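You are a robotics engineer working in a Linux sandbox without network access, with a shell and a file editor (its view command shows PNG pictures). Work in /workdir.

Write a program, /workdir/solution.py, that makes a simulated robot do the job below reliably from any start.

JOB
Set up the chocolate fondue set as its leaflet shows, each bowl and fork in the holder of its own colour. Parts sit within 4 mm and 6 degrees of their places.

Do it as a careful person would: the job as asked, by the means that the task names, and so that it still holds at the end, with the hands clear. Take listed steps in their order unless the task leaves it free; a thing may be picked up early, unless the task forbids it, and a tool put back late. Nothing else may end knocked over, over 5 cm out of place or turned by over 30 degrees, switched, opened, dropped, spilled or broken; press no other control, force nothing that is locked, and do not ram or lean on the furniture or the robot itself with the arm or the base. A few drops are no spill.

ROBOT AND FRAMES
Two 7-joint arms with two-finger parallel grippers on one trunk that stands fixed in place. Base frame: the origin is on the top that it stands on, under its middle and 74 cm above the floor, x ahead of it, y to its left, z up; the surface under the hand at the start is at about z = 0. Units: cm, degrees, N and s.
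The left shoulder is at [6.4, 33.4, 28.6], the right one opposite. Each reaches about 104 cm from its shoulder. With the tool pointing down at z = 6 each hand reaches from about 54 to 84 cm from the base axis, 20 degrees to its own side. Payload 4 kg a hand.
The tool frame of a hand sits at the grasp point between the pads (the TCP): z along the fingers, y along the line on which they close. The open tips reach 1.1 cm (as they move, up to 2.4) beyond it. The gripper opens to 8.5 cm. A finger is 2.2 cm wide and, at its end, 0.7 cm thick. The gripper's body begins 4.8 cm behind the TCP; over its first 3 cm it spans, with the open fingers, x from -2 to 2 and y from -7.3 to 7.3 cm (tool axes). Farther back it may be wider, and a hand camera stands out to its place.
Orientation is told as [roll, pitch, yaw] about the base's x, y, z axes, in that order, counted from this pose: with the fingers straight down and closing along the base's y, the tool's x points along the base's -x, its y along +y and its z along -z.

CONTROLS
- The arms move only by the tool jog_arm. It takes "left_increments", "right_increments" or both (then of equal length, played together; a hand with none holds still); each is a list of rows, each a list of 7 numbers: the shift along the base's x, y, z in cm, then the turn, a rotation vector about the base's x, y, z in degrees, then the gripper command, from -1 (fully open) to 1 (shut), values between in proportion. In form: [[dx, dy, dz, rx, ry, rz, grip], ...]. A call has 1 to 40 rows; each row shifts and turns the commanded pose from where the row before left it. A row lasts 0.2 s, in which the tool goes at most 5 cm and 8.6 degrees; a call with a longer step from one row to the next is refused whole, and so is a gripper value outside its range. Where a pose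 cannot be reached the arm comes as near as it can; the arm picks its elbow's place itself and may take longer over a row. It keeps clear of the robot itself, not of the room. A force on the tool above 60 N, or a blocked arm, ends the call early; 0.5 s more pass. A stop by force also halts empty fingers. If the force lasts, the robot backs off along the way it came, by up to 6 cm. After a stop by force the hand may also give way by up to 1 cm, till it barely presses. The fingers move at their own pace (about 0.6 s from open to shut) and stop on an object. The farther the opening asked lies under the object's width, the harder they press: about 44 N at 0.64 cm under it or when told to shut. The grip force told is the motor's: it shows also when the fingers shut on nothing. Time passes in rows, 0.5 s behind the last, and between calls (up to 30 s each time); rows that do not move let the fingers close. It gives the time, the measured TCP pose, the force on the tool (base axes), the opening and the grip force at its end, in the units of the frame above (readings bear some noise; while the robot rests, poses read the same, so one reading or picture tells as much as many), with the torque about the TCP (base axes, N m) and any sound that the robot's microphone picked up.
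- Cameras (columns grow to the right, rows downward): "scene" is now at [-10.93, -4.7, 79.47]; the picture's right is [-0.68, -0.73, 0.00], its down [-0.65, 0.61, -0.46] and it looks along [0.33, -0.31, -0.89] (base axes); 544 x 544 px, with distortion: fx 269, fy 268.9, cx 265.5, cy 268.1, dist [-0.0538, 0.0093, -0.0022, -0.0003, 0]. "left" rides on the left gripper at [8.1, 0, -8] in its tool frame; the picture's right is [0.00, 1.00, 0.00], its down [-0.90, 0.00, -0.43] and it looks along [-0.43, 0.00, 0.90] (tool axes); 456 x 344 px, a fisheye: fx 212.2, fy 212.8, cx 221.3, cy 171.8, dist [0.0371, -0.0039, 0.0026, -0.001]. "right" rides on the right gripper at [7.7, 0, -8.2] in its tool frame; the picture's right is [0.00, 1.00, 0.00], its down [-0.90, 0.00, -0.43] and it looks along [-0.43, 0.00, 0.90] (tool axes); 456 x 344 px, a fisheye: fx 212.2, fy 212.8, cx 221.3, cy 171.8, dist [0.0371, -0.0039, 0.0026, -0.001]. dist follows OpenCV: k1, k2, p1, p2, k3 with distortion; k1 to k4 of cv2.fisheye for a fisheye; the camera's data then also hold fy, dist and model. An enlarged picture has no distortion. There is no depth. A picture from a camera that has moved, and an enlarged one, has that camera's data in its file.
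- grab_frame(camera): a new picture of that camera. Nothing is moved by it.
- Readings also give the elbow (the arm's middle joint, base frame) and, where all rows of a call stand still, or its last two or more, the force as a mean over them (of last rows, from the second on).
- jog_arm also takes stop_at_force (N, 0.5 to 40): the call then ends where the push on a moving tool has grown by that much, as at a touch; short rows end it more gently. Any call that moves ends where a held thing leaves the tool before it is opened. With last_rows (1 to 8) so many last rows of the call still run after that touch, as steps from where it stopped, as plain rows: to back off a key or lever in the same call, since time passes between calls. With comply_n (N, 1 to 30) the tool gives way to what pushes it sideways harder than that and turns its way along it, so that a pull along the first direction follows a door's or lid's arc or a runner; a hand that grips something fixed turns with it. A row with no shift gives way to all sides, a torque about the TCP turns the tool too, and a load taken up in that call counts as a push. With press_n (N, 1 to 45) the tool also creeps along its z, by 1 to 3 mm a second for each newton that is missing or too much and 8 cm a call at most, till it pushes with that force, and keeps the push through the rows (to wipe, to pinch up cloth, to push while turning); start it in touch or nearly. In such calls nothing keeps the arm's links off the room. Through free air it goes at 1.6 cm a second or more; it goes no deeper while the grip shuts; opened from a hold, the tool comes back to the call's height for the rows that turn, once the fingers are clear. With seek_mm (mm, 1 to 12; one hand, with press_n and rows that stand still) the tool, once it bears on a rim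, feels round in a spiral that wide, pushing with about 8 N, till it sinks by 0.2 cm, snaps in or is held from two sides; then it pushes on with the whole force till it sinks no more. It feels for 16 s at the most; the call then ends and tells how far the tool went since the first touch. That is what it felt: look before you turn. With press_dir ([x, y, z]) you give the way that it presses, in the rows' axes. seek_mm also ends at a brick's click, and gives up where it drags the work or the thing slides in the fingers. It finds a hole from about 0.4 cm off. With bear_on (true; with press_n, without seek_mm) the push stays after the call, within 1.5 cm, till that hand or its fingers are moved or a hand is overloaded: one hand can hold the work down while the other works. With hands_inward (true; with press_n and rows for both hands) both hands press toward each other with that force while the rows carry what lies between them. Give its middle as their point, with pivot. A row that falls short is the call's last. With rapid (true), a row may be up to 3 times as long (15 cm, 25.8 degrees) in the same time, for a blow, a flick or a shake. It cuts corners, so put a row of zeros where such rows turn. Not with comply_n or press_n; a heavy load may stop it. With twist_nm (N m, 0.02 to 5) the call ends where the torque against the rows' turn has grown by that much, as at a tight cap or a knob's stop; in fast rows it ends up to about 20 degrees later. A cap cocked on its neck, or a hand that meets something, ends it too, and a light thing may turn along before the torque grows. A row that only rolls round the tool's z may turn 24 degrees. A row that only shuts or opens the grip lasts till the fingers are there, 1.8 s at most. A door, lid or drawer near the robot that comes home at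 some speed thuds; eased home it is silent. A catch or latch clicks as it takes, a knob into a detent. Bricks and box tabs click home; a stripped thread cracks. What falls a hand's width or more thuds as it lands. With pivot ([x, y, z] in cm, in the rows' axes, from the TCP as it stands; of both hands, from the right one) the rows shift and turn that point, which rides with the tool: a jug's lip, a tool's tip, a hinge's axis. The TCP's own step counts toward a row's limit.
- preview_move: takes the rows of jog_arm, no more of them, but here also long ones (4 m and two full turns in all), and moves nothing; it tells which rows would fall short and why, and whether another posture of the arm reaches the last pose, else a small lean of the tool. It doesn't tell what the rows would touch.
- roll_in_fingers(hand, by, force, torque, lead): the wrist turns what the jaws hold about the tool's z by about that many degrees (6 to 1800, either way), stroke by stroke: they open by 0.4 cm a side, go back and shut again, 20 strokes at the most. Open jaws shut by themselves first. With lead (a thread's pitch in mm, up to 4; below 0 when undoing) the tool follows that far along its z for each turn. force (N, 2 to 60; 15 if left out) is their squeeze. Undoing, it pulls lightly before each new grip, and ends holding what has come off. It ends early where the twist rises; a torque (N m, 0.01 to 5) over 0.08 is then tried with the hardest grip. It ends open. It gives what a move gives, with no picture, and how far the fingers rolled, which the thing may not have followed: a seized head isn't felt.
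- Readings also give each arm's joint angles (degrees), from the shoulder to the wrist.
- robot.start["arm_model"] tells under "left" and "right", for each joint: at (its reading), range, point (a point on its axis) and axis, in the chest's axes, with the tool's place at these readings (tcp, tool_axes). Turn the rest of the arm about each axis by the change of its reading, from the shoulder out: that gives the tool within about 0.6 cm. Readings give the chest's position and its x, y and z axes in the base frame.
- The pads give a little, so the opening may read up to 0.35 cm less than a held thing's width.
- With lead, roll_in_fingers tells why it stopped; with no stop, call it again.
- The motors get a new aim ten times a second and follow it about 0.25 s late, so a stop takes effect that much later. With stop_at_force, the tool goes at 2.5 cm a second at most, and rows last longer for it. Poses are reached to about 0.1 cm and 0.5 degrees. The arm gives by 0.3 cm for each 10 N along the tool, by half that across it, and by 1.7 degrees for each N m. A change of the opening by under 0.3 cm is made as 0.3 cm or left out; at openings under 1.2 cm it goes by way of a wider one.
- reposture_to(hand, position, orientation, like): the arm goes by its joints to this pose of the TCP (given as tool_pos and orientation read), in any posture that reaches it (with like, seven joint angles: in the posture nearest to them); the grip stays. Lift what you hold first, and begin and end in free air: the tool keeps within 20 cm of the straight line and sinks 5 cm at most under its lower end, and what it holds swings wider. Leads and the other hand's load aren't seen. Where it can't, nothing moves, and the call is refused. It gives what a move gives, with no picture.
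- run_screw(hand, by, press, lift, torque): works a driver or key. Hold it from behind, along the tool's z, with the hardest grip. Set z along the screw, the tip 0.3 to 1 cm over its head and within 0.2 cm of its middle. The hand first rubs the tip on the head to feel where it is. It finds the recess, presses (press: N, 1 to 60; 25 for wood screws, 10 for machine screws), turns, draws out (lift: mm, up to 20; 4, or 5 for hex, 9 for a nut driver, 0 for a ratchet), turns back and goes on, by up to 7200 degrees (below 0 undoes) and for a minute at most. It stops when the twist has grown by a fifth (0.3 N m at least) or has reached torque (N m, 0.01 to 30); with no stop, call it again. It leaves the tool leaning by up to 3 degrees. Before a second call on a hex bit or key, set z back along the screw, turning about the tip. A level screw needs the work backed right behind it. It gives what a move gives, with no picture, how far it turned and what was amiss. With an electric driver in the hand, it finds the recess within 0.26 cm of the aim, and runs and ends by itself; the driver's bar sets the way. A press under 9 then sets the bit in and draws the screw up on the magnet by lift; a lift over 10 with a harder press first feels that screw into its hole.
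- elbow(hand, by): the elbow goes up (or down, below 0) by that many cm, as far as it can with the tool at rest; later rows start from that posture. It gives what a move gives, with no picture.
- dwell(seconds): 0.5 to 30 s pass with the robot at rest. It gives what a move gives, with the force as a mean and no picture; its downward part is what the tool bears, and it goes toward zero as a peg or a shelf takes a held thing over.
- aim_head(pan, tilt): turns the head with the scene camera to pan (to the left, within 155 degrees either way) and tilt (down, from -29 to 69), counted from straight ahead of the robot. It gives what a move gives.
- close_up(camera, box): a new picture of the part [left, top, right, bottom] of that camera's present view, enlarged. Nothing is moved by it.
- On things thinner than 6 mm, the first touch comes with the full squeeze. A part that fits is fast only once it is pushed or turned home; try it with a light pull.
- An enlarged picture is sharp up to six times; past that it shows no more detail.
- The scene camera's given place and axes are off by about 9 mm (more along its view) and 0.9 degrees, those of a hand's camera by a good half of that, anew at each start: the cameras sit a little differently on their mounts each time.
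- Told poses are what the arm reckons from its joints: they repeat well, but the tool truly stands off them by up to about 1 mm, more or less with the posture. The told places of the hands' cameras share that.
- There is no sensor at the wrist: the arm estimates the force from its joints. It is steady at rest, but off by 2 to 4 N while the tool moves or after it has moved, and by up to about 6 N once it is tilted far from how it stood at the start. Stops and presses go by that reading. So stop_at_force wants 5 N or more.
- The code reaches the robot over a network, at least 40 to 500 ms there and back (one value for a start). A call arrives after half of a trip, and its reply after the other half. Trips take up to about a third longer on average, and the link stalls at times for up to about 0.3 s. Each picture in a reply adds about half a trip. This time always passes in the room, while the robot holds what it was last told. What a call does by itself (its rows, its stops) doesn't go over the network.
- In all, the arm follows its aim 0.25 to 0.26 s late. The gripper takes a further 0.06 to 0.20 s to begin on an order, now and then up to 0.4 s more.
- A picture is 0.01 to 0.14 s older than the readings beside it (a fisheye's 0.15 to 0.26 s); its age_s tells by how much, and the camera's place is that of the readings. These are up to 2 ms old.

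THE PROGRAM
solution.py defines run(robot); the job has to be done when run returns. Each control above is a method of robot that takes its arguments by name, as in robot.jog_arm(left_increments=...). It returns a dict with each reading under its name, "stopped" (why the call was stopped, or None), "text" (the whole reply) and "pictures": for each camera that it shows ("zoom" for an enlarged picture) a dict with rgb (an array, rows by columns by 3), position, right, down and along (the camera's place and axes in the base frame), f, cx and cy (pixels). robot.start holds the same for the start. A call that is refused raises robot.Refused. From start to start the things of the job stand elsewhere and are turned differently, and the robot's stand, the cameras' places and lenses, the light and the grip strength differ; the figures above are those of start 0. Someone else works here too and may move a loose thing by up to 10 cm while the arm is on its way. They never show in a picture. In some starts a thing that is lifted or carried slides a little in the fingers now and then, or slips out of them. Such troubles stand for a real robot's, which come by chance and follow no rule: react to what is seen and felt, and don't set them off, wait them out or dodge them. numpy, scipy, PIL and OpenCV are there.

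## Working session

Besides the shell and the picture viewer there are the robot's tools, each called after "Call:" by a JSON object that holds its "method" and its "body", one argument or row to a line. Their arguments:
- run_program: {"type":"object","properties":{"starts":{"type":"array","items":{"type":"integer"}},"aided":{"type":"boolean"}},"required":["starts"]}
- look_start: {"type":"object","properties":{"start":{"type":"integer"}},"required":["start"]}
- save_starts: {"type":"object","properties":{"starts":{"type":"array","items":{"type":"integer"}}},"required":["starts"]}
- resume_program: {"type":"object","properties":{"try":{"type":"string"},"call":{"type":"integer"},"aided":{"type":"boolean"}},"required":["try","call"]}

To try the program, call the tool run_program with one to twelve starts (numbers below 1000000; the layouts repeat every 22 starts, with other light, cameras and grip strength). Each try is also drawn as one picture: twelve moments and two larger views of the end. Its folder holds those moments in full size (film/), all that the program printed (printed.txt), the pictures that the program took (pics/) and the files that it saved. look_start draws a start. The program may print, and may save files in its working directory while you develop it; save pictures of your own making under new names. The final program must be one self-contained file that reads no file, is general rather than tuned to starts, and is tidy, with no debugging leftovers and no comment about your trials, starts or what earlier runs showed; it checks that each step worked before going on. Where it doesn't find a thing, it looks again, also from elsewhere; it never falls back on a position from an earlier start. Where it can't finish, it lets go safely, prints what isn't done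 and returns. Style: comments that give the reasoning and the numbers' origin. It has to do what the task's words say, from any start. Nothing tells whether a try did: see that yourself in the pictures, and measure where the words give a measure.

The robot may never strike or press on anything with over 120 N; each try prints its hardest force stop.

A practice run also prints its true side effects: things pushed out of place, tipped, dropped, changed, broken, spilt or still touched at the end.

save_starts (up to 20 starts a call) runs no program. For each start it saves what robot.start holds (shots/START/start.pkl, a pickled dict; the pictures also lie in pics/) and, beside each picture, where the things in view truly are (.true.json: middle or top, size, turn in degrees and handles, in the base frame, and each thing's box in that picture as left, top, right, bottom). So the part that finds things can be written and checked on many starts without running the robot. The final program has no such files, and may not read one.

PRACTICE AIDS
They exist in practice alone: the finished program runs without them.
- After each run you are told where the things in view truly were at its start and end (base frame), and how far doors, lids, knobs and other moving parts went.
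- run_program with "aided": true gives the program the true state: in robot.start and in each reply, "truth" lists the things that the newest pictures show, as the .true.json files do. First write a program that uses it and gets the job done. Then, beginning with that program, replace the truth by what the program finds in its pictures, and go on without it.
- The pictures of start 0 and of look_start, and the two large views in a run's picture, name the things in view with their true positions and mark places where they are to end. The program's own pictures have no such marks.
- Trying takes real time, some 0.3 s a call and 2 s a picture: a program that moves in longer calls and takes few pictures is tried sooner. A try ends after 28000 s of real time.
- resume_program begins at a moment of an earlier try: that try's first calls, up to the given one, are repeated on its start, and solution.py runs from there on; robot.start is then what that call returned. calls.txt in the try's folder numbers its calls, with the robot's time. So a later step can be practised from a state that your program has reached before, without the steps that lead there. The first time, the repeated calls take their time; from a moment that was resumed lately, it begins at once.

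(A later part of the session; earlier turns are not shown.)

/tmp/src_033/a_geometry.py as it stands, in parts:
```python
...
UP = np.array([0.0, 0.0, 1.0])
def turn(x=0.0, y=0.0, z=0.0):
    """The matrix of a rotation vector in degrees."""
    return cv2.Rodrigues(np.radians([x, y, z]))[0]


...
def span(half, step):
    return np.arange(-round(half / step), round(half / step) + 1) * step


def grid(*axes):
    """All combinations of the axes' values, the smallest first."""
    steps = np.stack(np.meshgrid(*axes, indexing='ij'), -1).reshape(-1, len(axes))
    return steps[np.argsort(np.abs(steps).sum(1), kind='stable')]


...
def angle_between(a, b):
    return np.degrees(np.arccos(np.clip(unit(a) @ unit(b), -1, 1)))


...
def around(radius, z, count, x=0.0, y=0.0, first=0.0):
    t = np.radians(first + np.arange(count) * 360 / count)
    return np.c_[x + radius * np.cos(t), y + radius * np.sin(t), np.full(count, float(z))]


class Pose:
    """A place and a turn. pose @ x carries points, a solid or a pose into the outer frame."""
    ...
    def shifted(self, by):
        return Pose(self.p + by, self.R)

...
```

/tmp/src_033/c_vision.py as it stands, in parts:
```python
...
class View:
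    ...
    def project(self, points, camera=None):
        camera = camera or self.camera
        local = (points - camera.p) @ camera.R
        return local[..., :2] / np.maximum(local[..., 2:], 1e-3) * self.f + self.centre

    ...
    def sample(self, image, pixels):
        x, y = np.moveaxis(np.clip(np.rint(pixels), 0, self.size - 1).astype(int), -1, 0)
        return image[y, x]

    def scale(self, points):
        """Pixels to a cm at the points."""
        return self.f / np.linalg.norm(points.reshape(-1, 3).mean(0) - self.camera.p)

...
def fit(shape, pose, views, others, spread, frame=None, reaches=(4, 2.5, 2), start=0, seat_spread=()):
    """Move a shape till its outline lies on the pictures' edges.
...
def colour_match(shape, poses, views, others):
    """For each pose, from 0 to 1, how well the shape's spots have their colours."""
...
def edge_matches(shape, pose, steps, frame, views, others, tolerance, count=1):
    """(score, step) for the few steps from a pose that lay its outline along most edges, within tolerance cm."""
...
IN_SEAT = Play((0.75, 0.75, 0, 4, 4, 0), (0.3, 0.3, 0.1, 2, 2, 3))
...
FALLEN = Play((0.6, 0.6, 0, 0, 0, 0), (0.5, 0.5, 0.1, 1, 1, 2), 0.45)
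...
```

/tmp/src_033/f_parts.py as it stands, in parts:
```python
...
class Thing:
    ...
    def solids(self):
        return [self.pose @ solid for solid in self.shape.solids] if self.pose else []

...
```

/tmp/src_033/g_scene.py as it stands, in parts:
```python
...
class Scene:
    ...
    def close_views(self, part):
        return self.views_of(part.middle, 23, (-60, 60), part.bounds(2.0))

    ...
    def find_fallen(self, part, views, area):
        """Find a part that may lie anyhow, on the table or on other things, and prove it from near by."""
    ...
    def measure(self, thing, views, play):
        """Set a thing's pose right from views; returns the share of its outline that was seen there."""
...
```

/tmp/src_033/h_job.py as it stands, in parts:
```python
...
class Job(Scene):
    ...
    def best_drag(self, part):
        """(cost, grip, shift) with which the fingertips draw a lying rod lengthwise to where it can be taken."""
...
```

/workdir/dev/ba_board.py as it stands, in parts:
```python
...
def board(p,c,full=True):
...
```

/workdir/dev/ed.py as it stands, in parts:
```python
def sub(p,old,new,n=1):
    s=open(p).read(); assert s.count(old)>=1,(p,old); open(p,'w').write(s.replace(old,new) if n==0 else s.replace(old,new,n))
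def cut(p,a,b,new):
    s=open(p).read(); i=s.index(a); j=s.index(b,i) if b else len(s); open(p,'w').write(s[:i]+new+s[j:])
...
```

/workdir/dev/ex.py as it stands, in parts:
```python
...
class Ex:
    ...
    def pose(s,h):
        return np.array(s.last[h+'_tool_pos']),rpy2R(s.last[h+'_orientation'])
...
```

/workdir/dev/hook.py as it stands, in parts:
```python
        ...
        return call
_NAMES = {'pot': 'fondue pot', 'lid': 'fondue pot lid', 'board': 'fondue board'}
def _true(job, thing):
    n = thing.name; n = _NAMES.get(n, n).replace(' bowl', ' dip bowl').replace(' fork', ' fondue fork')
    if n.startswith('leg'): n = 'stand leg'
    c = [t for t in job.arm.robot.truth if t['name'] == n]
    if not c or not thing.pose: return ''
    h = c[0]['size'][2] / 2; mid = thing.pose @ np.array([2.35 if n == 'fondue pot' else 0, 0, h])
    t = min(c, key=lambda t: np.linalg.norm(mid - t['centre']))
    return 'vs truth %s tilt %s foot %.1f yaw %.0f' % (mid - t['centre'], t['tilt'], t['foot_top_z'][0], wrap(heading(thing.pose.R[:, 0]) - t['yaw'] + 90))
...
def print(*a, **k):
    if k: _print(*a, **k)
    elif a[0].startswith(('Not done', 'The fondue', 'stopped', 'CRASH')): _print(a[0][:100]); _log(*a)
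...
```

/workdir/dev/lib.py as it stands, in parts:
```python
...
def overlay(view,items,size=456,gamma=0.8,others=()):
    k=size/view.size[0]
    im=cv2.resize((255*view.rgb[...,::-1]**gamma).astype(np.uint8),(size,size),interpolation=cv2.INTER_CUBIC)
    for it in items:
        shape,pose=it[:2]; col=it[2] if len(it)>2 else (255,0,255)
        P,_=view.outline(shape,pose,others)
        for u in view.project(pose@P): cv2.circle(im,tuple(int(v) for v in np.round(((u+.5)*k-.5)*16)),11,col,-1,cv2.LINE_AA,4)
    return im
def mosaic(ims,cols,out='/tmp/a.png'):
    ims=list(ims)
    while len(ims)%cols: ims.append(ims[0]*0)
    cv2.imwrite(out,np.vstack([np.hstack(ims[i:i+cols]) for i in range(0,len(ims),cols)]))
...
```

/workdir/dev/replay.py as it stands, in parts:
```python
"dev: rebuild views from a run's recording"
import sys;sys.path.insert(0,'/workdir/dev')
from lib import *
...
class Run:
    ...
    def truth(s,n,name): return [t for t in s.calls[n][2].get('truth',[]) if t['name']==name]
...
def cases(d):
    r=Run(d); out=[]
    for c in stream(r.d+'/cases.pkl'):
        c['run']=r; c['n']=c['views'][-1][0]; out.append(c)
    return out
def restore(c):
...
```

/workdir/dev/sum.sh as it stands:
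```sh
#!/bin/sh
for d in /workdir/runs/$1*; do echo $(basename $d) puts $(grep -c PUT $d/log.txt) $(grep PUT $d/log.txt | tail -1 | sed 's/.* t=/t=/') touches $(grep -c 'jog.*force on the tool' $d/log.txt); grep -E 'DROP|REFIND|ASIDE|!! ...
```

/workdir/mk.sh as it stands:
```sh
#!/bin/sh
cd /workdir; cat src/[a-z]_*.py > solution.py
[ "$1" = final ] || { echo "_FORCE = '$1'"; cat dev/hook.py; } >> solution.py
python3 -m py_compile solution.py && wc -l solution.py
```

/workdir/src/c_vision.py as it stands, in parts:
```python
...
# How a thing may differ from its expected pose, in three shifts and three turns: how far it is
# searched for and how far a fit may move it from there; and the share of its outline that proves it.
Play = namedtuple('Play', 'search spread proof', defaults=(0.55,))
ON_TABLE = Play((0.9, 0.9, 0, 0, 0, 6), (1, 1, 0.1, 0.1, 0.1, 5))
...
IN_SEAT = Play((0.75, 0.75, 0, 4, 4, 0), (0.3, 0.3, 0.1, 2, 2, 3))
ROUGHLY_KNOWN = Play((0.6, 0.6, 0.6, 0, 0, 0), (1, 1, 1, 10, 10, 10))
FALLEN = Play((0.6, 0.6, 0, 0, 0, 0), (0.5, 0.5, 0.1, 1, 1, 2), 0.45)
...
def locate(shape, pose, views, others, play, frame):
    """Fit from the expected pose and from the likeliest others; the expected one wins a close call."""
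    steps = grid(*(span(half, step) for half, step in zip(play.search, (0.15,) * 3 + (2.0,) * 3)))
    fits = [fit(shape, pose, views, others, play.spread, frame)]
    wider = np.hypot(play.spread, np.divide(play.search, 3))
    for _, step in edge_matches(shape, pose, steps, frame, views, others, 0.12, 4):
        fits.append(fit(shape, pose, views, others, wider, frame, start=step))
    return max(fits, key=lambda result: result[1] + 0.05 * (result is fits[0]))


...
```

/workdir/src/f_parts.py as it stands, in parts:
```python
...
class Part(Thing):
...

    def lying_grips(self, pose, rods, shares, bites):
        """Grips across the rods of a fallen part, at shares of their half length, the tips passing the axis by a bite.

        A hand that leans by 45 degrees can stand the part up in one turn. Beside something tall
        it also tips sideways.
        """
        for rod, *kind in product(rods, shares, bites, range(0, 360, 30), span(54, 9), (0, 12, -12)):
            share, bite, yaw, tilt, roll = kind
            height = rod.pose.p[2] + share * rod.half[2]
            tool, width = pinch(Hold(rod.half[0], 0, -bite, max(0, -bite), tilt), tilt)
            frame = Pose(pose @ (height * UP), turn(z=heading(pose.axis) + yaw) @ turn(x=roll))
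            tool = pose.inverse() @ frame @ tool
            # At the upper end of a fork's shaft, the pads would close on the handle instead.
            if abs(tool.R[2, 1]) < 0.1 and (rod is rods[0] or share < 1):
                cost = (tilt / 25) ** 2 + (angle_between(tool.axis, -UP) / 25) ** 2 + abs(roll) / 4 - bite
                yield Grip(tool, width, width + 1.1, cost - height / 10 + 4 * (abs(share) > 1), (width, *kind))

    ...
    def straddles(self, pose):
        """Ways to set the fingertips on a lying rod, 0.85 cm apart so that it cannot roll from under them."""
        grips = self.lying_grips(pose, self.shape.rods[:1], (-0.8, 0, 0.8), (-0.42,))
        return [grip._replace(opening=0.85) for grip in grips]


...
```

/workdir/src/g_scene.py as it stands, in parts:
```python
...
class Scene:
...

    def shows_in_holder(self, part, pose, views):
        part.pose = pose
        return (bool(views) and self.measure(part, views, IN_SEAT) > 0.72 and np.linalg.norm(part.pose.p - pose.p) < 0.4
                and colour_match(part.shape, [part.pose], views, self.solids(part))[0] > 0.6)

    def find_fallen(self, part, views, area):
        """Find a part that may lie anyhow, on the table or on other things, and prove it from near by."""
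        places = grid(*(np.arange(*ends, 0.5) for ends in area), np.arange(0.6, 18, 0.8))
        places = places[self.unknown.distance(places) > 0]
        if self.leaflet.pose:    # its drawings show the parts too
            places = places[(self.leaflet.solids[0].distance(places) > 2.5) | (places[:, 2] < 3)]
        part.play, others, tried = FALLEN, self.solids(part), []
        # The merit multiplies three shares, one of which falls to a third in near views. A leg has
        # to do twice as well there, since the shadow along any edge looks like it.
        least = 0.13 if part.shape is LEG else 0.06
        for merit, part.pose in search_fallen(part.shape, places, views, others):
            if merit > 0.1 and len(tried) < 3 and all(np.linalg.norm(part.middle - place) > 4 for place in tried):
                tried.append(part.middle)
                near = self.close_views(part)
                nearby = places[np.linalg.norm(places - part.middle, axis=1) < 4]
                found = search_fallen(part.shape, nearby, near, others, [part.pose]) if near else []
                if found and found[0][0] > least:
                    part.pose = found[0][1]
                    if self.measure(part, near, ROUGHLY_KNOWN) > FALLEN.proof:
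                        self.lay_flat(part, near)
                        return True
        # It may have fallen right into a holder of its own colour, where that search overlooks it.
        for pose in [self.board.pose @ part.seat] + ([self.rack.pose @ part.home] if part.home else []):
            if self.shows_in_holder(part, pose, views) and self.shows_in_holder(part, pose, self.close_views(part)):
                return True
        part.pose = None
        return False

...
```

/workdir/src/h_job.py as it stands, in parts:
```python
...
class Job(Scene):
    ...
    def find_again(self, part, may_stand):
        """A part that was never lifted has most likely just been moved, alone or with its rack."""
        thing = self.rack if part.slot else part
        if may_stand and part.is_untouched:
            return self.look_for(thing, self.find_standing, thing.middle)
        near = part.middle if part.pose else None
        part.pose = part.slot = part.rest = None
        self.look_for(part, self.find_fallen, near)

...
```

```bash
cd /workdir; for s in 59 60 61 62 63 64; do dev/sum.sh 033_start$s 135 | grep -v "Setback in travel : FORCED"; done
```

```text
033_start59 puts 16 t=1209 touches 15
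   [tea light #46]  DROP
   [tea light #46]  REFIND tea light True #75 [ 37.85 -51.57 1.52] tilt 0.5 [([37.9, -51.6, 2.4], 0)] cpu 9.7
   [leg 1 #95]  DROP
   [leg 1 #95]  REFIND leg 1 True #125 [ 16.08 -22.07 0.78] tilt 0.2 [([16.0, -22.1, 4.6], 0), ([13.5, -16.1, 4.6], 0), ([13.0, -11.1, 4.6], 0)] cpu 1
   [leg 1 #125]  DROP
   [leg 1 #125]  !! Setback in travel : stopped in row 5 (right hand): the held thing left the tool; the commanded pose is now the measured one
   [leg 1 #125]  REFIND leg 1 True #154 [ 18.12 -22.83 -0.06] tilt 0.2 [([18.1, -22.8, 3.8], 0), ([13.5, -16.1, 4.6], 0), ([13.0, -11.1, 4.6], 0)] cpu 
   [red bowl #289]  DROP
   [red bowl #289]  REFIND red bowl True #318 [ 41.13 -32.16 1.37] tilt 36.7 [([41.4, -31.3, 2.8], 37)] cpu 8.5
   [lid #407 []  DROP
   [lid #407 []  REFIND lid True #438 [ 38.64 -59.71 0.42] tilt 6.3 [([38.6, -59.9, 2.3], 6)] cpu 5.5
   [blue fork #458]  DROP
   [blue fork #458]  REFIND blue fork True #489 [ 12.83 -18.31 0.6 ] tilt 90.0 [] cpu 5.8
   [blue fork #489]  !! Setback in hover : it cannot be set in as it is held
   [blue fork #489]  ASIDE -90 10.0 [ 41.28 -69.85 0.91] tilt 90.0 cpu 1.7
   [blue fork #489]  REFIND blue fork True #524 [ 41.71 -69.52 0.6 ] tilt 90.0 [] cpu 6.5
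033_start60 puts 15 t=1241 touches 14
   [tea light #55]  DROP
   [tea light #55]  REFIND tea light False #78 None [([26.6, -40.5, 4.5], 0)] cpu 5.5
   [tea light #55]  REFIND tea light False #93 None [([26.6, -40.5, 4.5], 0)] cpu 10.0
   [tea light #55]  REFIND tea light False #108 None [([26.6, -40.5, 4.5], 0)] cpu 11.5
   [tea light #55]  !! Setback in look_for : the tea light was not found
   [tea light #55]  REFIND tea light False #132 None [([26.6, -40.5, 4.5], 0)] cpu 9.5
   [tea light #55]  REFIND tea light False #154 None [([26.6, -40.5, 4.5], 0)] cpu 11.6
   [tea light #55]  !! Setback in look_for : the tea light was not found
   [tea light #55]  !! GONE tea light
   [leg 1 #154]  DROP
   [leg 1 #154]  REFIND leg 1 True #183 [ 37.03 -33.45 0.6 ] tilt 90.0 [([40.6, -33.1, 0.6], 90), ([19.4, -14.5, 4.6], 0), ([20.2, -9.6, 4.6], 0)] cpu 
   [leg 1 #183]  !! Setback in hover : it cannot be set in as it is held
   [leg 1 #183]  ASIDE 90 10.2 [ 37.35 -10.3 0.79] tilt 90.0 cpu 1.3
   [leg 1 #183]  REFIND leg 1 True #218 [ 38.64 -17.73 0.6 ] tilt 90.0 [([37.9, -14.2, 0.6], 90), ([19.4, -14.5, 4.6], 0), ([20.2, -9.6, 4.6], 0)] cpu 
   [red bowl #335]  DROP
   [red bowl #335]  REFIND red bowl True #365 [ 34.52 -26.66 1.38] tilt 36.2 [([34.6, -25.8, 2.8], 36)] cpu 7.9
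   [lid #446 []  DROP
   [lid #446 []  REFIND lid True #476 [ 37.73 -64.39 0.02] tilt 0.3 [([37.6, -64.4, 1.8], 0)] cpu 6.0
   [blue fork #496]  DROP
   [blue fork #496]  REFIND blue fork True #526 [ 13.29 -20.3 0.71] tilt 4.9 [] cpu 5.0
033_start61 puts 12 t=1290 touches 10
   [tea light #46]  DROP
   [tea light #46]  REFIND tea light True #75 [ 30.96 -56.26 1.74] tilt 0.6 [([30.9, -56.2, 2.4], 0)] cpu 9.6
   [leg 1 #95]  DROP
   [leg 1 #95]  REFIND leg 1 True #124 [ 25.91 -37.31 0.61] tilt 89.7 [([29.6, -37.4, 0.6], 90), ([20.2, -24.4, 4.6], 0), ([20.6, -19.4, 4.6], 0)] cpu
   [leg 1 #124]  !! Setback in take : there is no room to take it
   [leg 1 #124]  REFIND leg 1 True #142 [ 25.92 -37.34 0.61] tilt 89.7 [([29.6, -37.4, 0.6], 90), ([20.2, -24.4, 4.6], 0), ([20.6, -19.4, 4.6], 0)] cpu
   [leg 1 #142]  !! Setback in take : there is no room to take it
   [leg 1 #142]  REFIND leg 1 True #160 [ 33.43 -37.61 0.68] tilt 90.3 [([29.6, -37.4, 0.6], 90), ([20.2, -24.4, 4.6], 0), ([20.6, -19.4, 4.6], 0)] cpu
   [leg 1 #160]  !! Setback in take : there is no room to take it
   [leg 1 #160]  REFIND leg 1 True #178 [ 25.93 -37.33 0.66] tilt 89.7 [([29.6, -37.4, 0.6], 90), ([20.2, -24.4, 4.6], 0), ([20.6, -19.4, 4.6], 0)] cpu
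   [leg 1 #178]  !! Setback in take : there is no room to take it
   [leg 1 #178]  REFIND leg 1 True #196 [ 25.91 -37.33 0.63] tilt 90.0 [([29.6, -37.4, 0.6], 90), ([20.2, -24.4, 4.6], 0), ([20.6, -19.4, 4.6], 0)] cpu
   [leg 1 #196]  !! Setback in take : there is no room to take it
   [leg 1 #196]  REFIND leg 1 True #216 [ 33.4 -37.65 0.67] tilt 90.3 [([29.6, -37.4, 0.6], 90), ([20.2, -24.4, 4.6], 0), ([20.6, -19.4, 4.6], 0)] cpu 
   [leg 1 #216]  !! Setback in take : there is no room to take it
   [leg 1 #216]  REFIND leg 1 True #235 [ 25.91 -37.34 0.62] tilt 89.6 [([29.6, -37.4, 0.6], 90), ([20.2, -24.4, 4.6], 0), ([20.6, -19.4, 4.6], 0)] cpu
   [leg 1 #235]  !! Setback in take : there is no room to take it
   [leg 1 #235]  REFIND leg 1 True #254 [ 25.91 -37.35 0.65] tilt 89.7 [([29.6, -37.4, 0.6], 90), ([20.2, -24.4, 4.6], 0), ([20.6, -19.4, 4.6], 0)] cpu
   [leg 1 #254]  !! Setback in take : there is no room to take it
   [leg 1 #254]  !! GAVE UP leg 1 t=654
   [red bowl #349]  DROP
   [red bowl #349]  REFIND red bowl True #379 [ 32.97 -13.64 -0.03] tilt 0.3 [([32.9, -13.7, 1.6], 0)] cpu 7.6
   [blue fork #440]  DROP
   [blue fork #440]  REFIND blue fork True #469 [ 24.65 -17.35 0.6 ] tilt 90.0 [] cpu 6.5
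   [blue fork #469]  !! Setback in hover : it cannot be set in as it is held
   [blue fork #469]  ASIDE -90 9.4 [ 38.65 -71.26 0.71] tilt 90.0 cpu 1.3
   [blue fork #469]  REFIND blue fork True #505 [ 38.76 -71.51 0.6 ] tilt 90.0 [] cpu 5.9
033_start62 puts 16 t=1164 touches 17
   [tea light #45]  !! Setback in take : it is not where it was
   [tea light #65]  DROP
   [tea light #65]  REFIND tea light True #94 [ 28.28 -32.36 2.78] tilt 46.1 [([28.8, -32.5, 3.4], 43)] cpu 8.6
   [leg 1 #114]  DROP
   [leg 1 #114]  REFIND leg 1 True #143 [ 28.95 -23.71 2.17] tilt 90.2 [([31.1, -26.7, 2.2], 90), ([20.1, -5.4, 4.6], 0), ([20.6, -0.4, 4.6], 0)] cpu 1
   [red bowl #259]  DROP
   [red bowl #259]  REFIND red bowl True #289 [ 36.97 -36.82 1.1 ] tilt 26.1 [([37.7, -36.8, 2.6], 26)] cpu 7.4
   [lid #383 []  DROP
   [lid #383 []  REFIND lid True #413 [ 38.01 -60.06 0.01] tilt 0.1 [([38.0, -60.0, 1.8], 0)] cpu 6.9
   [blue fork #433]  DROP
   [blue fork #433]  REFIND blue fork False #456 None [] cpu 2.8
   [blue fork #433]  REFIND blue fork True #478 [ 22.83 -25.84 11.45] tilt 125.9 [] cpu 5.3
   [blue fork #478]  !! Setback in hover : it cannot be set in as it is held
   [blue fork #478]  ASIDE -90 8.9 [38.65 6.94 0.6 ] tilt 90.0 cpu 1.4
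   [blue fork #478]  REFIND blue fork True #512 [38.56 7.06 0.6 ] tilt 90.0 [] cpu 6.4
033_start63 puts 15 t=1126 touches 10
   [tea light #45]  DROP
   [tea light #45]  REFIND tea light True #74 [ 32.28 -47.36 2.3 ] tilt 1.9 [([32.3, -47.3, 3.0], 0)] cpu 9.4
   [leg 1 #94]  DROP
   [leg 1 #94]  REFIND leg 1 True #124 [ 26.61 -24.88 2.13] tilt 89.7 [([29.2, -27.5, 2.2], 90), ([16.3, -4.9, 4.6], 0), ([16.8, 0.1, 4.6], 0)] cpu 16
   [leg 1 #124]  !! Setback in hover : it cannot be set in as it is held
   [leg 1 #124]  ASIDE -90 9.4 [38.12 9.56 0.83] tilt 90.0 cpu 1.3
   [leg 1 #124]  REFIND leg 1 True #159 [41.88 3.11 0.6 ] tilt 90.0 [([40.0, 6.3, 0.6], 90), ([16.3, -4.9, 4.6], 0), ([16.8, 0.1, 4.6], 0)] cpu 15.6
   [red bowl #275]  DROP
   [red bowl #275]  REFIND red bowl True #306 [ 16.14 -20.44 1.35] tilt 34.4 [([16.1, -19.5, 2.8], 35)] cpu 6.4
   [lid #389 []  !! Setback in take : it is not where it was
   [lid #410 []  DROP
   [lid #410 []  REFIND lid False #433 None [([25.5, -35.4, 17.4], 11)] cpu 2.6
   [lid #410 []  REFIND lid False #448 None [([25.5, -35.4, 17.4], 11)] cpu 5.9
   [lid #410 []  REFIND lid False #463 None [([25.5, -35.4, 17.4], 11)] cpu 9.7
   [lid #410 []  !! Setback in look_for : the lid was not found
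   [lid #410 []  REFIND lid False #481 None [([25.5, -35.4, 17.4], 11)] cpu 7.4
   [lid #410 []  REFIND lid False #496 None [([25.5, -35.4, 17.4], 11)] cpu 9.9
   [lid #410 []  !! Setback in look_for : the lid was not found
   [lid #410 []  !! GONE lid
   [blue fork #496]  DROP
   [blue fork #496]  REFIND blue fork True #526 [ 10.37 -11.3 0.41] tilt 4.1 [] cpu 5.3
033_start64 puts 16 t=1144 touches 17
   [tea light #51]  DROP
   [tea light #51]  REFIND tea light True #80 [ 29.94 -44.57 1.58] tilt 4.0 [([30.1, -44.6, 2.4], 0)] cpu 9.4
   [leg 1 #100]  DROP
   [leg 1 #100]  REFIND leg 1 True #130 [ 14.23 -18.71 0.77] tilt 1.4 [([14.5, -18.7, 4.6], 0), ([16.4, -14.1, 4.6], 0), ([18.3, -9.5, 4.6], 0)] cpu 9.
   [blue bowl #224]  !! Setback in take : the fingers met something
   [red bowl #264]  DROP
   [red bowl #264]  REFIND red bowl True #293 [ 39.38 -47.39 -0.09] tilt 0.3 [([39.5, -47.5, 1.6], 0)] cpu 6.8
   [lid #383 []  DROP
   [lid #383 []  REFIND lid True #413 [ 37.95 -71.91 -0.02] tilt 0.5 [([38.0, -72.0, 1.8], 0)] cpu 6.7
   [blue fork #433]  DROP
   [blue fork #433]  REFIND blue fork True #464 [ 18.55 -15.85 0.78] tilt 91.0 [] cpu 5.2
   [blue fork #464]  !! Setback in hover : it cannot be set in as it is held
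   [blue fork #464]  ASIDE -90 9.4 [38.65 -2.11 0.69] tilt 90.0 cpu 1.6
   [blue fork #464]  REFIND blue fork True #498 [38.38 -2.16 0.6 ] tilt 90.0 [] cpu 5.4
```

```bash
cd /workdir; cat > /tmp/perch.py <<'EOF'
import sys;sys.path.insert(0,'/workdir/dev')
from replay import *
def locate2(shape, pose, views, others, search, spread, k, frame):
    steps = grid(*(span(half, k*step) for half, step in zip(search, (0.15,) * 3 + (2.0,) * 3)))
    fits=[]
    for _, step in edge_matches(shape, pose, steps, frame, views, others, 0.12*k, 4):
        fits.append(fit(shape, pose, views, others, np.hypot(spread, np.divide(search, 3)), frame, start=step))
    return max(fits, key=lambda result: result[1])
ims=[]
for d in sorted(glob.glob('/workdir/runs/02[5-8]_*')+glob.glob('/workdir/runs/033*')):
    d=d.split('/')[-1]
    try: cs=cases(d)
    except Exception as e: continue
    seen=set()
    for c in cs:
        if c['kind']=='find_fallen' and c['name'] in sys.argv[1:] and c['name'] not in seen and 'slots' in c:
            seen.add(c['name'])
            j,part,V=restore(c); V=V[:3]
            part.pose=pose=(j.board.pose@part.seat).shifted(0.7*UP)
            t=time.time()
            p,share=locate2(part.shape,pose,V,j.solids(part),(2.4,2.4,0.8,16,16,0),(.3,.3,.1,2,2,3),2.67,Pose(part.middle))
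            col=colour_match(part.shape,[p],V,j.solids(part))[0]
            tr=[x['centre'] for x in c['run'].truth(c['n'],{'lid':'fondue pot lid'}.get(c['name'],c['name'].replace(' bowl',' dip bowl')))]
            print(d,c['name'],'share %.2f col %.2f'%(share,col),p.p-(j.board.pose@part.seat).p,'tilt %.0f'%angle_between(p.axis,UP),'truth off',tr and np.array(tr[0])-(j.board.pose@part.seat).p,'%.1fs'%(time.time()-t),flush=True)
            if d in('033_start60','033_start63'): ims+=[overlay(v,[(part.shape,p)]) for v in V]
mosaic(ims,3)
EOF
python3 /tmp/perch.py 'tea light' lid
```

```text
025_start13 lid share 0.65 col 0.11 [-0.01  0.3  -0.06] tilt 2 truth off [ 10.62 -17.17 -12.7 ] 4.0s
025_start15 lid share 0.00 col 0.00 [0.  0.  0.7] tilt 0 truth off [  8.31 -30.71 -13.3 ] 3.8s
025_start19 lid share 0.72 col 0.01 [-0.12  0.03 -0.32] tilt 0 truth off [  7.05 -10.27 -10.54] 2.4s
026_start31 lid share 0.00 col 0.00 [0.  0.  0.7] tilt 0 truth off [ 10.96 -37.28 -13.11] 3.9s
033_start59 tea light share 0.75 col 0.98 [0.19 0.06 0.03] tilt 10 truth off [ 8.08 -9.49 -0.6 ] 3.2s
033_start59 lid share 0.75 col 0.06 [-0.02  0.12 -0.33] tilt 1 truth off [  8.84 -17.86 -12.74] 3.8s
033_start60 tea light share 0.69 col 1.00 [ 0.99 -0.35  0.92] tilt 10 truth off [ 1.12 -0.4   1.58] 3.0s
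033_start60 lid share 0.97 col 0.00 [ 0.91 -0.02  0.57] tilt 2 truth off [ 12.1  -24.35 -13.25] 3.6s
033_start61 tea light share 0.49 col 0.07 [ 0.28 -0.32 -0.22] tilt 12 truth off [ 5.83 -4.62 -0.58] 2.9s
033_start62 tea light share 0.86 col 0.99 [-0.09 -0.01 -0.45] tilt 6 truth off [ 3.76 -0.98  0.39] 3.0s
033_start62 lid share 0.00 col 0.00 [0.  0.  0.7] tilt 0 truth off [ 12.98 -28.5  -13.22] 3.7s
033_start63 tea light share 0.65 col 0.97 [ 0.24 -0.39  0.05] tilt 13 truth off [  7.88 -12.68   0.02] 2.8s
033_start63 lid share 0.69 col 0.99 [ 1.43 -0.99  0.51] tilt 10 truth off [ 1.14 -0.8   2.28] 2.1s
033_start64 tea light share 0.79 col 0.83 [0.29 0.24 0.03] tilt 5 truth off [ 5.12 -3.12 -0.59] 2.9s
033_start64 lid share 0.00 col 0.00 [0.  0.  0.7] tilt 0 truth off [ 13.07 -30.48 -13.14] 3.7s
```

```bash
cd /workdir; cat > /tmp/e4.py <<'EOF'
import sys; sys.path.insert(0,'dev')
from ed import *
cut(G,'    def shows_in_holder(','    def find_fallen(','''    def shows(self, part, views, play, proof):
        return (bool(views) and self.measure(part, views, play) > proof
                and colour_match(part.shape, [part.pose], views, self.solids(part))[0] > 0.6)

    def shows_in_holder(self, part, pose, views):
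        part.pose = pose
        return self.shows(part, views, IN_SEAT, 0.72) and np.linalg.norm(part.pose.p - pose.p) < 0.4

    def shows_on_holder(self, part, pose, views):
        """Only a raised part counts here, since the holder's own rim can pass for a lower one."""
        part.pose = pose.shifted(0.8 * UP)
        return self.shows(part, views, ASKEW, 0.6) and part.pose.p[2] > pose.p[2] + 0.3

''')
cut(G,'        # It may have fallen right into','        part.pose = None\n        return False','''        # It may have fallen into or onto a holder of its own colour, where that search overlooks it.
        seat = self.board.pose @ part.seat
        other = (self.shows_in_holder, self.rack.pose @ part.home) if part.home else (self.shows_on_holder, seat)
        for shows, pose in (self.shows_in_holder, seat), other:
            if shows(part, pose, views) and shows(part, pose, self.close_views(part)):
                return True
''')
sub(C,'''# searched for and how far a fit may move it from there; and the share of its outline that proves it.
Play = namedtuple('Play', 'search spread proof', defaults=(0.55,))''','''# searched for and how far a fit may move it from there; the share of its outline that proves it;
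# and the search's stride, in steps of 0.15 cm and 2 degrees.
Play = namedtuple('Play', 'search spread proof stride', defaults=(0.55, 1))''')
sub(C,'''ROUGHLY_KNOWN = ''','''ASKEW = IN_SEAT._replace(search=(2.4, 2.4, 0.8, 16, 16, 0), stride=8 / 3)
ROUGHLY_KNOWN = ''')
sub(C,'''span(half, step) for half, step in zip(play.search''','''span(half, play.stride * step) for half, step in zip(play.search''')
sub(C,'''others, 0.12, 4):''','''others, 0.12 * play.stride, 4):''')
sub(F,'''rods, shares, bites):''','''rods, shares, bites, most_roll=12):''')
sub(F,'''span(54, 9), (0, 12, -12)):''','''span(54, 9), span(most_roll, 12)):''')
sub(F,'''(-0.8, 0, 0.8), (-0.42,))''','''(-0.8, 0, 0.8), (-0.42,), most_roll=24)''')
EOF
python3 /tmp/e4.py; grep -n "def span" -A4 src/a_geometry.py; awk 'length>120' src/*.py; cat > /tmp/t61.py <<'EOF'
import sys;sys.path.insert(0,'/workdir/dev')
from replay import *
cs=cases('033_start61')
c=[c for c in cs if c['kind']=='find_fallen' and c['name']=='leg 1'][0]
j,part,V=restore(c)
for y in (-37.33,-37.6,-37.85):
    part.pose=Pose((25.9,y,0.6),turn(y=90)); part.play=FALLEN
    t=time.time(); r=j.best_drag(part); print(y,r[0],r[1] and np.array(r[1].kind),r[2],'%.1fs'%(time.time()-t))
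for d,name in (('033_start60','tea light'),('033_start63','lid'),('033_start59','tea light'),('033_start62','tea light'),('033_start63','tea light'),('033_start64','tea light'),('033_start60','lid'),('033_start59','lid'),('033_start60','red bowl'),('033_start61','red bowl'),('033_start63','red bowl'),('033_start64','red bowl')):
    c=[c for c in cases(d) if c['kind']=='find_fallen' and c['name']==name][0]
    j,part,V=restore(c); seat=j.board.pose@part.seat
    a=j.shows_in_holder(part,seat,V[:3]); b=j.shows_on_holder(part,seat,V[:3]); print(d,name,a,b,part.pose.p-seat.p)
EOF
python3 /tmp/t61.py
```

```text
41:def span(half, step):
42-    return np.arange(-round(half / step), round(half / step) + 1) * step
43-
44-
45-def grid(*axes):
-37.33 111.21098307574685 [  1.2   -0.8   -0.42 180.    18.    24.  ] [-3. -0. -0.] 3.7s
-37.6 inf None None 0.4s
-37.85 inf None None 0.4s
033_start60 tea light False True [ 0.98 -0.35  0.94]
033_start63 lid False True [ 1.43 -0.99  0.49]
033_start59 tea light False False [0.21 0.14 0.07]
033_start62 tea light False True [-0.02 -0.05  0.4 ]
033_start63 tea light False False [ 0.23 -0.39  0.07]
033_start64 tea light True False [-0.03  0.06 -0.35]
033_start60 lid False False [0.63 0.12 0.7 ]
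033_start59 lid False False [-0.16 -0.37  0.36]
033_start60 red bowl False False [ 0.23  0.85 -0.67]
033_start61 red bowl False False [0.34 0.54 0.69]
033_start63 red bowl False False [-0.66  2.27 -0.18]
033_start64 red bowl False False [-0.07 -0.34 -0.6 ]
```

```bash
cd /workdir; cat > /tmp/cupcol.py <<'EOF'
import sys;sys.path.insert(0,'/workdir/dev')
from replay import *
ims=[]
def crop(v,p,r=3.2):
    u=v.project(p[None])[0]; s=r*v.scale(p)
    M=np.array([[80/s,0,80-u[0]*80/s],[0,80/s,80-u[1]*80/s]])
    return cv2.warpAffine((255*v.rgb[...,::-1]).astype(np.uint8),M,(160,160),flags=cv2.INTER_CUBIC)
def hsv(v,P):
    c=v.sample(v.rgb/v.white,v.project(P)); h=cv2.cvtColor(c[None].astype('f'),cv2.COLOR_RGB2HSV)[0]
    return np.r_[np.median(h,0),h[:,2].min()]
for d in ('033_start59','033_start60','033_start61','033_start62','033_start63','033_start64'):
    cs=cases(d)
    c=[c for c in cs if c['kind']=='find_fallen' and c['name']=='tea light'][0]
    j,part,V=restore(c); seat=j.board.pose@part.seat
    tr=np.array(c['run'].truth(c['n'],'tea light')[0]['centre'])
    for v in V[:3]: ims.append(crop(v,seat@(0.7*UP)))
    for v in V[:3]: ims.append(crop(v,tr+0.7*UP))
    print(d,'cup',[hsv(v,seat@around(1.2,1.5,8)) for v in V[:3]],'\n   light',[hsv(v,tr+around(1.2,0.75,8)) for v in V[:3]])
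mosaic(ims,6)
EOF
python3 /tmp/cupcol.py
```

```text
033_start59 cup [array([149.64,   0.02,   1.5 ,   0.54], dtype=float32), array([149.64,   0.02,   1.53,   0.33], dtype=float32), array([90.73,  0.02,  1.47,  1.33], dtype=float32)] 
   light [array([55.93,  0.07,  1.46,  1.42], dtype=float32), array([55.49,  0.07,  1.44,  1.41], dtype=float32), array([47.14,  0.1 ,  1.46,  1.44], dtype=float32)]
033_start60 cup [array([187.13,   0.06,   1.5 ,   1.07], dtype=float32), array([147.39,   0.04,   1.47,   1.43], dtype=float32), array([62.22,  0.06,  1.25,  0.75], dtype=float32)] 
   light [array([151.68,   0.03,   1.46,   1.45], dtype=float32), array([118.88,   0.03,   1.46,   1.44], dtype=float32), array([68.26,  0.06,  1.32,  1.3 ], dtype=float32)]
033_start61 cup [array([36.84,  0.09,  0.99,  0.36], dtype=float32), array([41.72,  0.02,  1.06,  0.71], dtype=float32), array([34.46,  0.08,  0.89,  0.45], dtype=float32)] 
   light [array([171.95,   0.06,   1.52,   1.51], dtype=float32), array([143.57,   0.05,   1.41,   1.4 ], dtype=float32), array([124.23,   0.04,   1.35,   1.34], dtype=float32)]
033_start62 cup [array([193.04,   0.08,   1.67,   1.65], dtype=float32), array([187.52,   0.04,   1.56,   1.44], dtype=float32), array([126.9 ,   0.02,   1.33,   1.13], dtype=float32)] 
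   light [array([64.64,  0.08,  1.5 ,  0.79], dtype=float32), array([55.21,  0.1 ,  1.4 ,  0.61], dtype=float32), array([46.2 ,  0.14,  1.21,  0.5 ], dtype=float32)]
033_start63 cup [array([198.61,   0.07,   1.47,   0.86], dtype=float32), array([166.46,   0.02,   1.49,   0.71], dtype=float32), array([156.49,   0.02,   1.43,   1.23], dtype=float32)] 
   light [array([72.94,  0.06,  1.36,  1.35], dtype=float32), array([145.38,   0.02,   1.52,   1.51], dtype=float32), array([60.42,  0.07,  1.39,  1.36], dtype=float32)]
033_start64 cup [array([220.06,   0.06,   1.39,   1.31], dtype=float32), array([219.69,   0.06,   1.44,   1.4 ], dtype=float32), array([35.5 ,  0.05,  1.07,  0.88], dtype=float32)] 
   light [array([75.13,  0.03,  1.32,  1.3 ], dtype=float32), array([59.09,  0.05,  1.31,  1.28], dtype=float32), array([53.52,  0.06,  1.34,  1.33], dtype=float32)]
```

View /tmp/a.png

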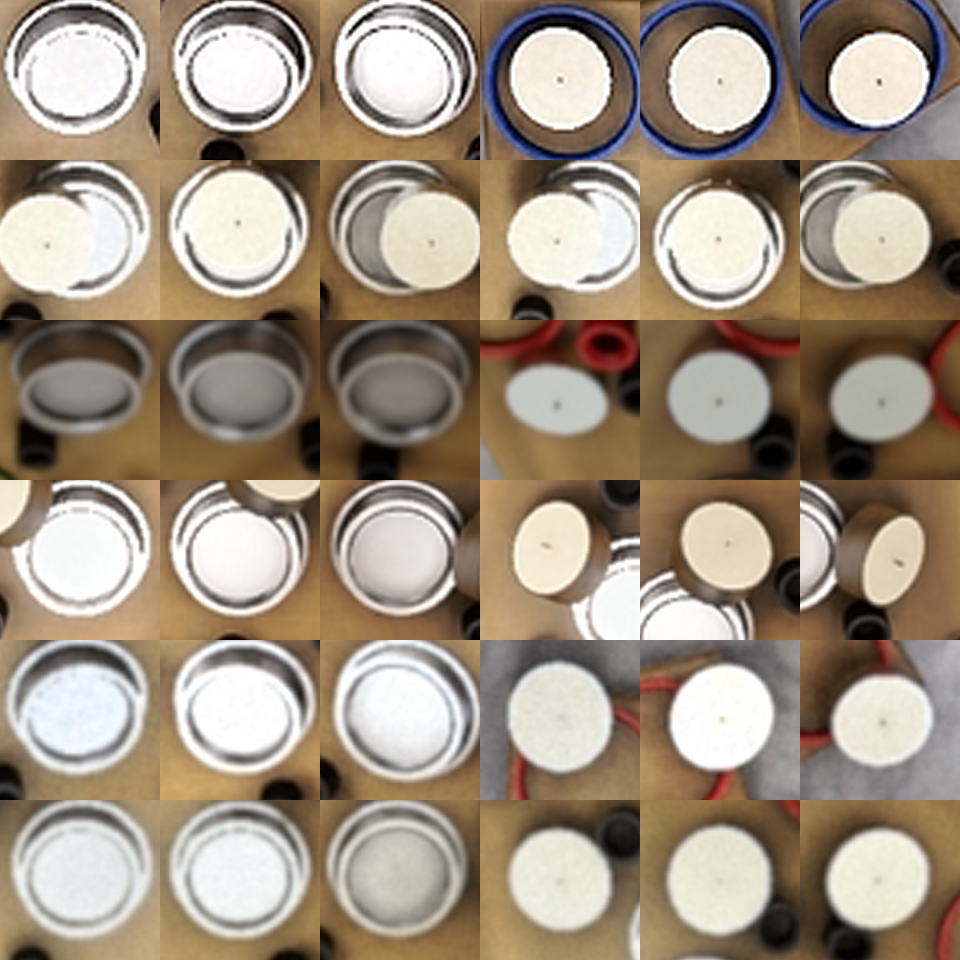

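```bash
cd /workdir; ./mk.sh 'tea light|leg 1|^lid'; rm -rf /tmp/src_034; cp -r src /tmp/src_034
```

```text
1923 solution.py
```

Call:
{"method": "run_program", "body": {
  "starts": [60,61,63,65],
  "aided": true
}}

```text
start 60: the program ran to its end; ended at 1164 s after 574 calls; force stops 0; side effects: none; picture: runs/034_start60/film.png
truly, at the start (base frame, cm): fondue board middle [25.3, -40.1, 3.8], turned 89.0 degrees; burner cup middle [3.9, -42.1, 1.1], turned -79.0 degrees; tea light middle [41.6, -47.8, 0.8], turned 160.0 degrees; stand leg middle [18.6, -19.4, 4.6], turned 81.0 degrees; stand leg middle [19.4, -14.5, 4.6], turned 81.0 degrees; stand leg middle [20.2, -9.6, 4.6], turned 81.0 degrees; pot ring middle [23.5, -71.1, 0.9], turned 98.0 degrees; fondue pot middle [10.4, -64.0, 3.3], turned 2.0 degrees; fondue pot lid middle [37.7, -70.8, 1.8], turned 91.0 degrees; green dip bowl middle [41.6, -29.3, 1.6], turned -170.0 degrees; green fondue fork middle [14.4, -16.0, 8.5], turned 81.0 degrees; yellow dip bowl middle [44.8, -20.3, 1.6], turned 56.0 degrees; yellow fondue fork middle [15.1, -11.5, 8.5], turned 81.0 degrees; red dip bowl middle [28.5, -16.8, 1.6], turned 163.0 degrees; red fondue fork middle [15.9, -6.9, 8.5], turned 81.0 degrees; blue dip bowl middle [36.3, -5.1, 1.6], turned 69.0 degrees
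truly, at the end (base frame, cm): fondue board middle [25.3, -40.1, 3.8], turned 89.0 degrees; burner cup middle [25.3, -40.1, 2.7], turned 69.0 degrees; tea light middle [25.3, -40.1, 3.8], turned -166.0 degrees; stand leg middle [28.0, -35.7, 5.4], turned -93.0 degrees; stand leg middle [20.1, -40.0, 5.4], turned 60.0 degrees; stand leg middle [27.9, -44.6, 5.4], turned 40.0 degrees; pot ring middle [25.4, -40.1, 8.8], turned 90.0 degrees; fondue pot middle [27.9, -40.0, 12.4], turned 89.0 degrees; fondue pot lid middle [25.4, -39.9, 16.9], turned 124.0 degrees; green dip bowl middle [33.0, -30.7, 3.2], turned -161.0 degrees; green fondue fork middle [27.3, -28.7, 9.4], turned 28.0 degrees; yellow dip bowl middle [17.9, -30.5, 3.2], turned 62.0 degrees; yellow fondue fork middle [23.7, -29.3, 9.3], turned 20.0 degrees; red dip bowl middle [32.8, -49.7, 3.2], turned 95.0 degrees; red fondue fork middle [26.9, -51.7, 9.3], turned -29.0 degrees; blue dip bowl middle [17.7, -49.6, 3.2], turned -7.0 degrees
The fondue set is set up.

start 61: the program ran to its end; ended at 880 s after 487 calls; force stops 0; side effects: none; picture: runs/034_start61/film.png
truly, at the start (base frame, cm): fondue board middle [25.0, -51.5, 3.8], turned 90.0 degrees; burner cup middle [7.2, -44.3, 1.1], turned 118.0 degrees; tea light middle [41.4, -63.5, 0.8], turned -113.0 degrees; stand leg middle [19.9, -29.4, 4.6], turned 86.0 degrees; stand leg middle [20.2, -24.4, 4.6], turned 86.0 degrees; stand leg middle [20.6, -19.4, 4.6], turned 86.0 degrees; pot ring middle [23.1, -79.8, 0.9], turned 93.0 degrees; fondue pot middle [9.4, -74.0, 3.3], turned -1.0 degrees; fondue pot lid middle [38.2, -85.7, 1.8], turned 3.0 degrees; green dip bowl middle [39.1, -28.9, 1.6], turned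 176.0 degrees; green fondue fork middle [15.4, -26.4, 8.5], turned 86.0 degrees; yellow dip bowl middle [31.4, -32.9, 1.6], turned -102.0 degrees; yellow fondue fork middle [15.7, -21.8, 8.5], turned 86.0 degrees; red dip bowl middle [34.3, -12.6, 1.6], turned 10.0 degrees; red fondue fork middle [15.9, -17.2, 8.5], turned 86.0 degrees; blue dip bowl middle [2.5, -21.6, 1.6], turned 104.0 degrees
truly, at the end (base frame, cm): fondue board middle [25.0, -51.5, 3.8], turned 90.0 degrees; tea light middle [25.0, -51.6, 3.8], turned -116.0 degrees; stand leg middle [27.6, -47.0, 5.4], turned 48.0 degrees; stand leg middle [19.8, -51.5, 5.4], turned 29.0 degrees; stand leg middle [27.6, -56.0, 5.4], turned 19.0 degrees; pot ring middle [24.9, -51.6, 8.8], turned 90.0 degrees; fondue pot middle [27.5, -51.5, 12.4], turned 90.0 degrees; fondue pot lid middle [25.0, -51.5, 16.9], turned 59.0 degrees; green dip bowl middle [32.6, -42.0, 3.2], turned 176.0 degrees; green fondue fork middle [27.1, -40.6, 9.3], turned 29.0 degrees; yellow dip bowl middle [17.6, -42.0, 3.2], turned -113.0 degrees; yellow fondue fork middle [23.0, -40.0, 9.3], turned 20.0 degrees; red dip bowl middle [32.5, -60.9, 3.2], turned 36.0 degrees; red fondue fork middle [26.8, -63.1, 9.3], turned -20.0 degrees; blue fondue fork middle [22.8, -62.3, 9.3], turned 35.0 degrees; fork stand middle [17.7, -24.2, 2.9], turned 86.0 degrees
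The fondue set is set up.

start 63: the program ran to its end; ended at 991 s after 491 calls; force stops 0; side effects: none; picture: runs/034_start63/film.png
truly, at the start (base frame, cm): fondue board middle [24.3, -34.6, 3.8], turned 86.0 degrees; burner cup middle [40.3, -42.5, 1.1], turned 0.0 degrees; tea light middle [33.1, -53.9, 0.8], turned 102.0 degrees; stand leg middle [15.7, -9.9, 4.6], turned 84.0 degrees; stand leg middle [16.3, -4.9, 4.6], turned 84.0 degrees; stand leg middle [16.8, 0.1, 4.6], turned 84.0 degrees; pot ring middle [22.0, -62.5, 0.9], turned 94.0 degrees; fondue pot middle [7.5, -58.1, 3.3], turned -175.0 degrees; fondue pot lid middle [37.9, -65.8, 1.8], turned -36.0 degrees; green dip bowl middle [35.1, -9.0, 1.6], turned 33.0 degrees; green fondue fork middle [11.3, -6.7, 8.5], turned 84.0 degrees; yellow dip bowl middle [28.6, 3.3, 1.6], turned 149.0 degrees; yellow fondue fork middle [11.8, -2.1, 8.5], turned 84.0 degrees; red dip bowl middle [5.2, -23.0, 1.6], turned 117.0 degrees; red fondue fork middle [12.3, 2.5, 8.5], turned 84.0 degrees; blue dip bowl middle [41.7, -18.5, 1.6], turned -154.0 degrees
truly, at the end (base frame, cm): fondue board middle [24.3, -34.6, 3.8], turned 86.0 degrees; burner cup middle [24.4, -34.5, 2.7], turned 14.0 degrees; tea light middle [24.5, -34.5, 3.8], turned 150.0 degrees; stand leg middle [12.2, -10.3, 1.4], turned -116.0 degrees; stand leg middle [19.1, -34.2, 5.4], turned 86.0 degrees; stand leg middle [26.6, -39.2, 5.4], turned 56.0 degrees; pot ring middle [22.0, -62.5, 0.9], turned 94.0 degrees; fondue pot middle [7.5, -58.1, 3.3], turned -175.0 degrees; fondue pot lid middle [37.9, -65.8, 1.8], turned -36.0 degrees; green dip bowl middle [32.5, -25.6, 3.2], turned 7.0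 degrees; green fondue fork middle [27.0, -23.5, 9.4], turned 37.0 degrees; yellow dip bowl middle [17.6, -24.5, 3.2], turned 167.0 degrees; yellow fondue fork middle [23.0, -22.9, 9.3], turned 38.0 degrees; red dip bowl middle [31.1, -44.6, 3.2], turned 45.0 degrees; red fondue fork middle [25.5, -45.5, 9.4], turned -12.0 degrees; blue dip bowl middle [16.1, -43.5, 3.2], turned 148.0 degrees
Not done: leg 1, pot ring, pot, lid

start 65: the program ran to its end; ended at 1087 s after 556 calls; force stops 0; side effects: none; picture: runs/034_start65/film.png
truly, at the start (base frame, cm): fondue board middle [25.3, -40.5, 3.8], turned 90.0 degrees; burner cup middle [17.2, -59.0, 1.1], turned -162.0 degrees; tea light middle [42.2, -39.3, 0.8], turned 72.0 degrees; stand leg middle [13.9, -21.3, 4.6], turned 89.0 degrees; stand leg middle [14.1, -16.3, 4.6], turned 89.0 degrees; stand leg middle [14.2, -11.3, 4.6], turned 89.0 degrees; pot ring middle [21.6, -72.3, 0.9], turned 90.0 degrees; fondue pot middle [6.6, -52.7, 3.3], turned 0.0 degrees; fondue pot lid middle [36.0, -67.5, 1.8], turned 82.0 degrees; green dip bowl middle [41.4, -16.9, 1.6], turned -101.0 degrees; green fondue fork middle [9.3, -18.5, 8.5], turned 89.0 degrees; yellow dip bowl middle [25.3, -19.7, 1.6], turned -11.0 degrees; yellow fondue fork middle [9.4, -13.9, 8.5], turned 89.0 degrees; red dip bowl middle [22.5, -4.7, 1.6], turned -43.0 degrees; red fondue fork middle [9.5, -9.3, 8.5], turned 89.0 degrees; blue dip bowl middle [35.7, -3.3, 1.6], turned 76.0 degrees
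truly, at the end (base frame, cm): fondue board middle [25.3, -40.5, 3.8], turned 90.0 degrees; tea light middle [25.3, -40.5, 3.8], turned 51.0 degrees; stand leg middle [27.8, -36.0, 5.4], turned 15.0 degrees; pot ring middle [25.2, -40.5, 8.8], turned 90.0 degrees; fondue pot middle [27.8, -40.6, 12.4], turned 90.0 degrees; fondue pot lid middle [25.4, -40.6, 16.9], turned 108.0 degrees; green dip bowl middle [32.8, -31.0, 3.2], turned -118.0 degrees; green fondue fork middle [27.3, -29.7, 9.3], turned 23.0 degrees; yellow dip bowl middle [17.8, -31.0, 3.2], turned -30.0 degrees; yellow fondue fork middle [23.2, -29.0, 9.3], turned 21.0 degrees; red dip bowl middle [32.8, -50.1, 3.2], turned -36.0 degrees; red fondue fork middle [27.1, -52.0, 9.4], turned -7.0 degrees; blue dip bowl middle [17.7, -50.1, 3.2], turned 6.0 degrees; blue fondue fork middle [23.7, -51.4, 9.3], turned -38.0 degrees; fork stand middle [11.4, -16.3, 2.9], turned 88.0 degrees; chocolate door middle [35.0, 20.3, 3.5], turned 90.0 degrees
The fondue set is set up.
```

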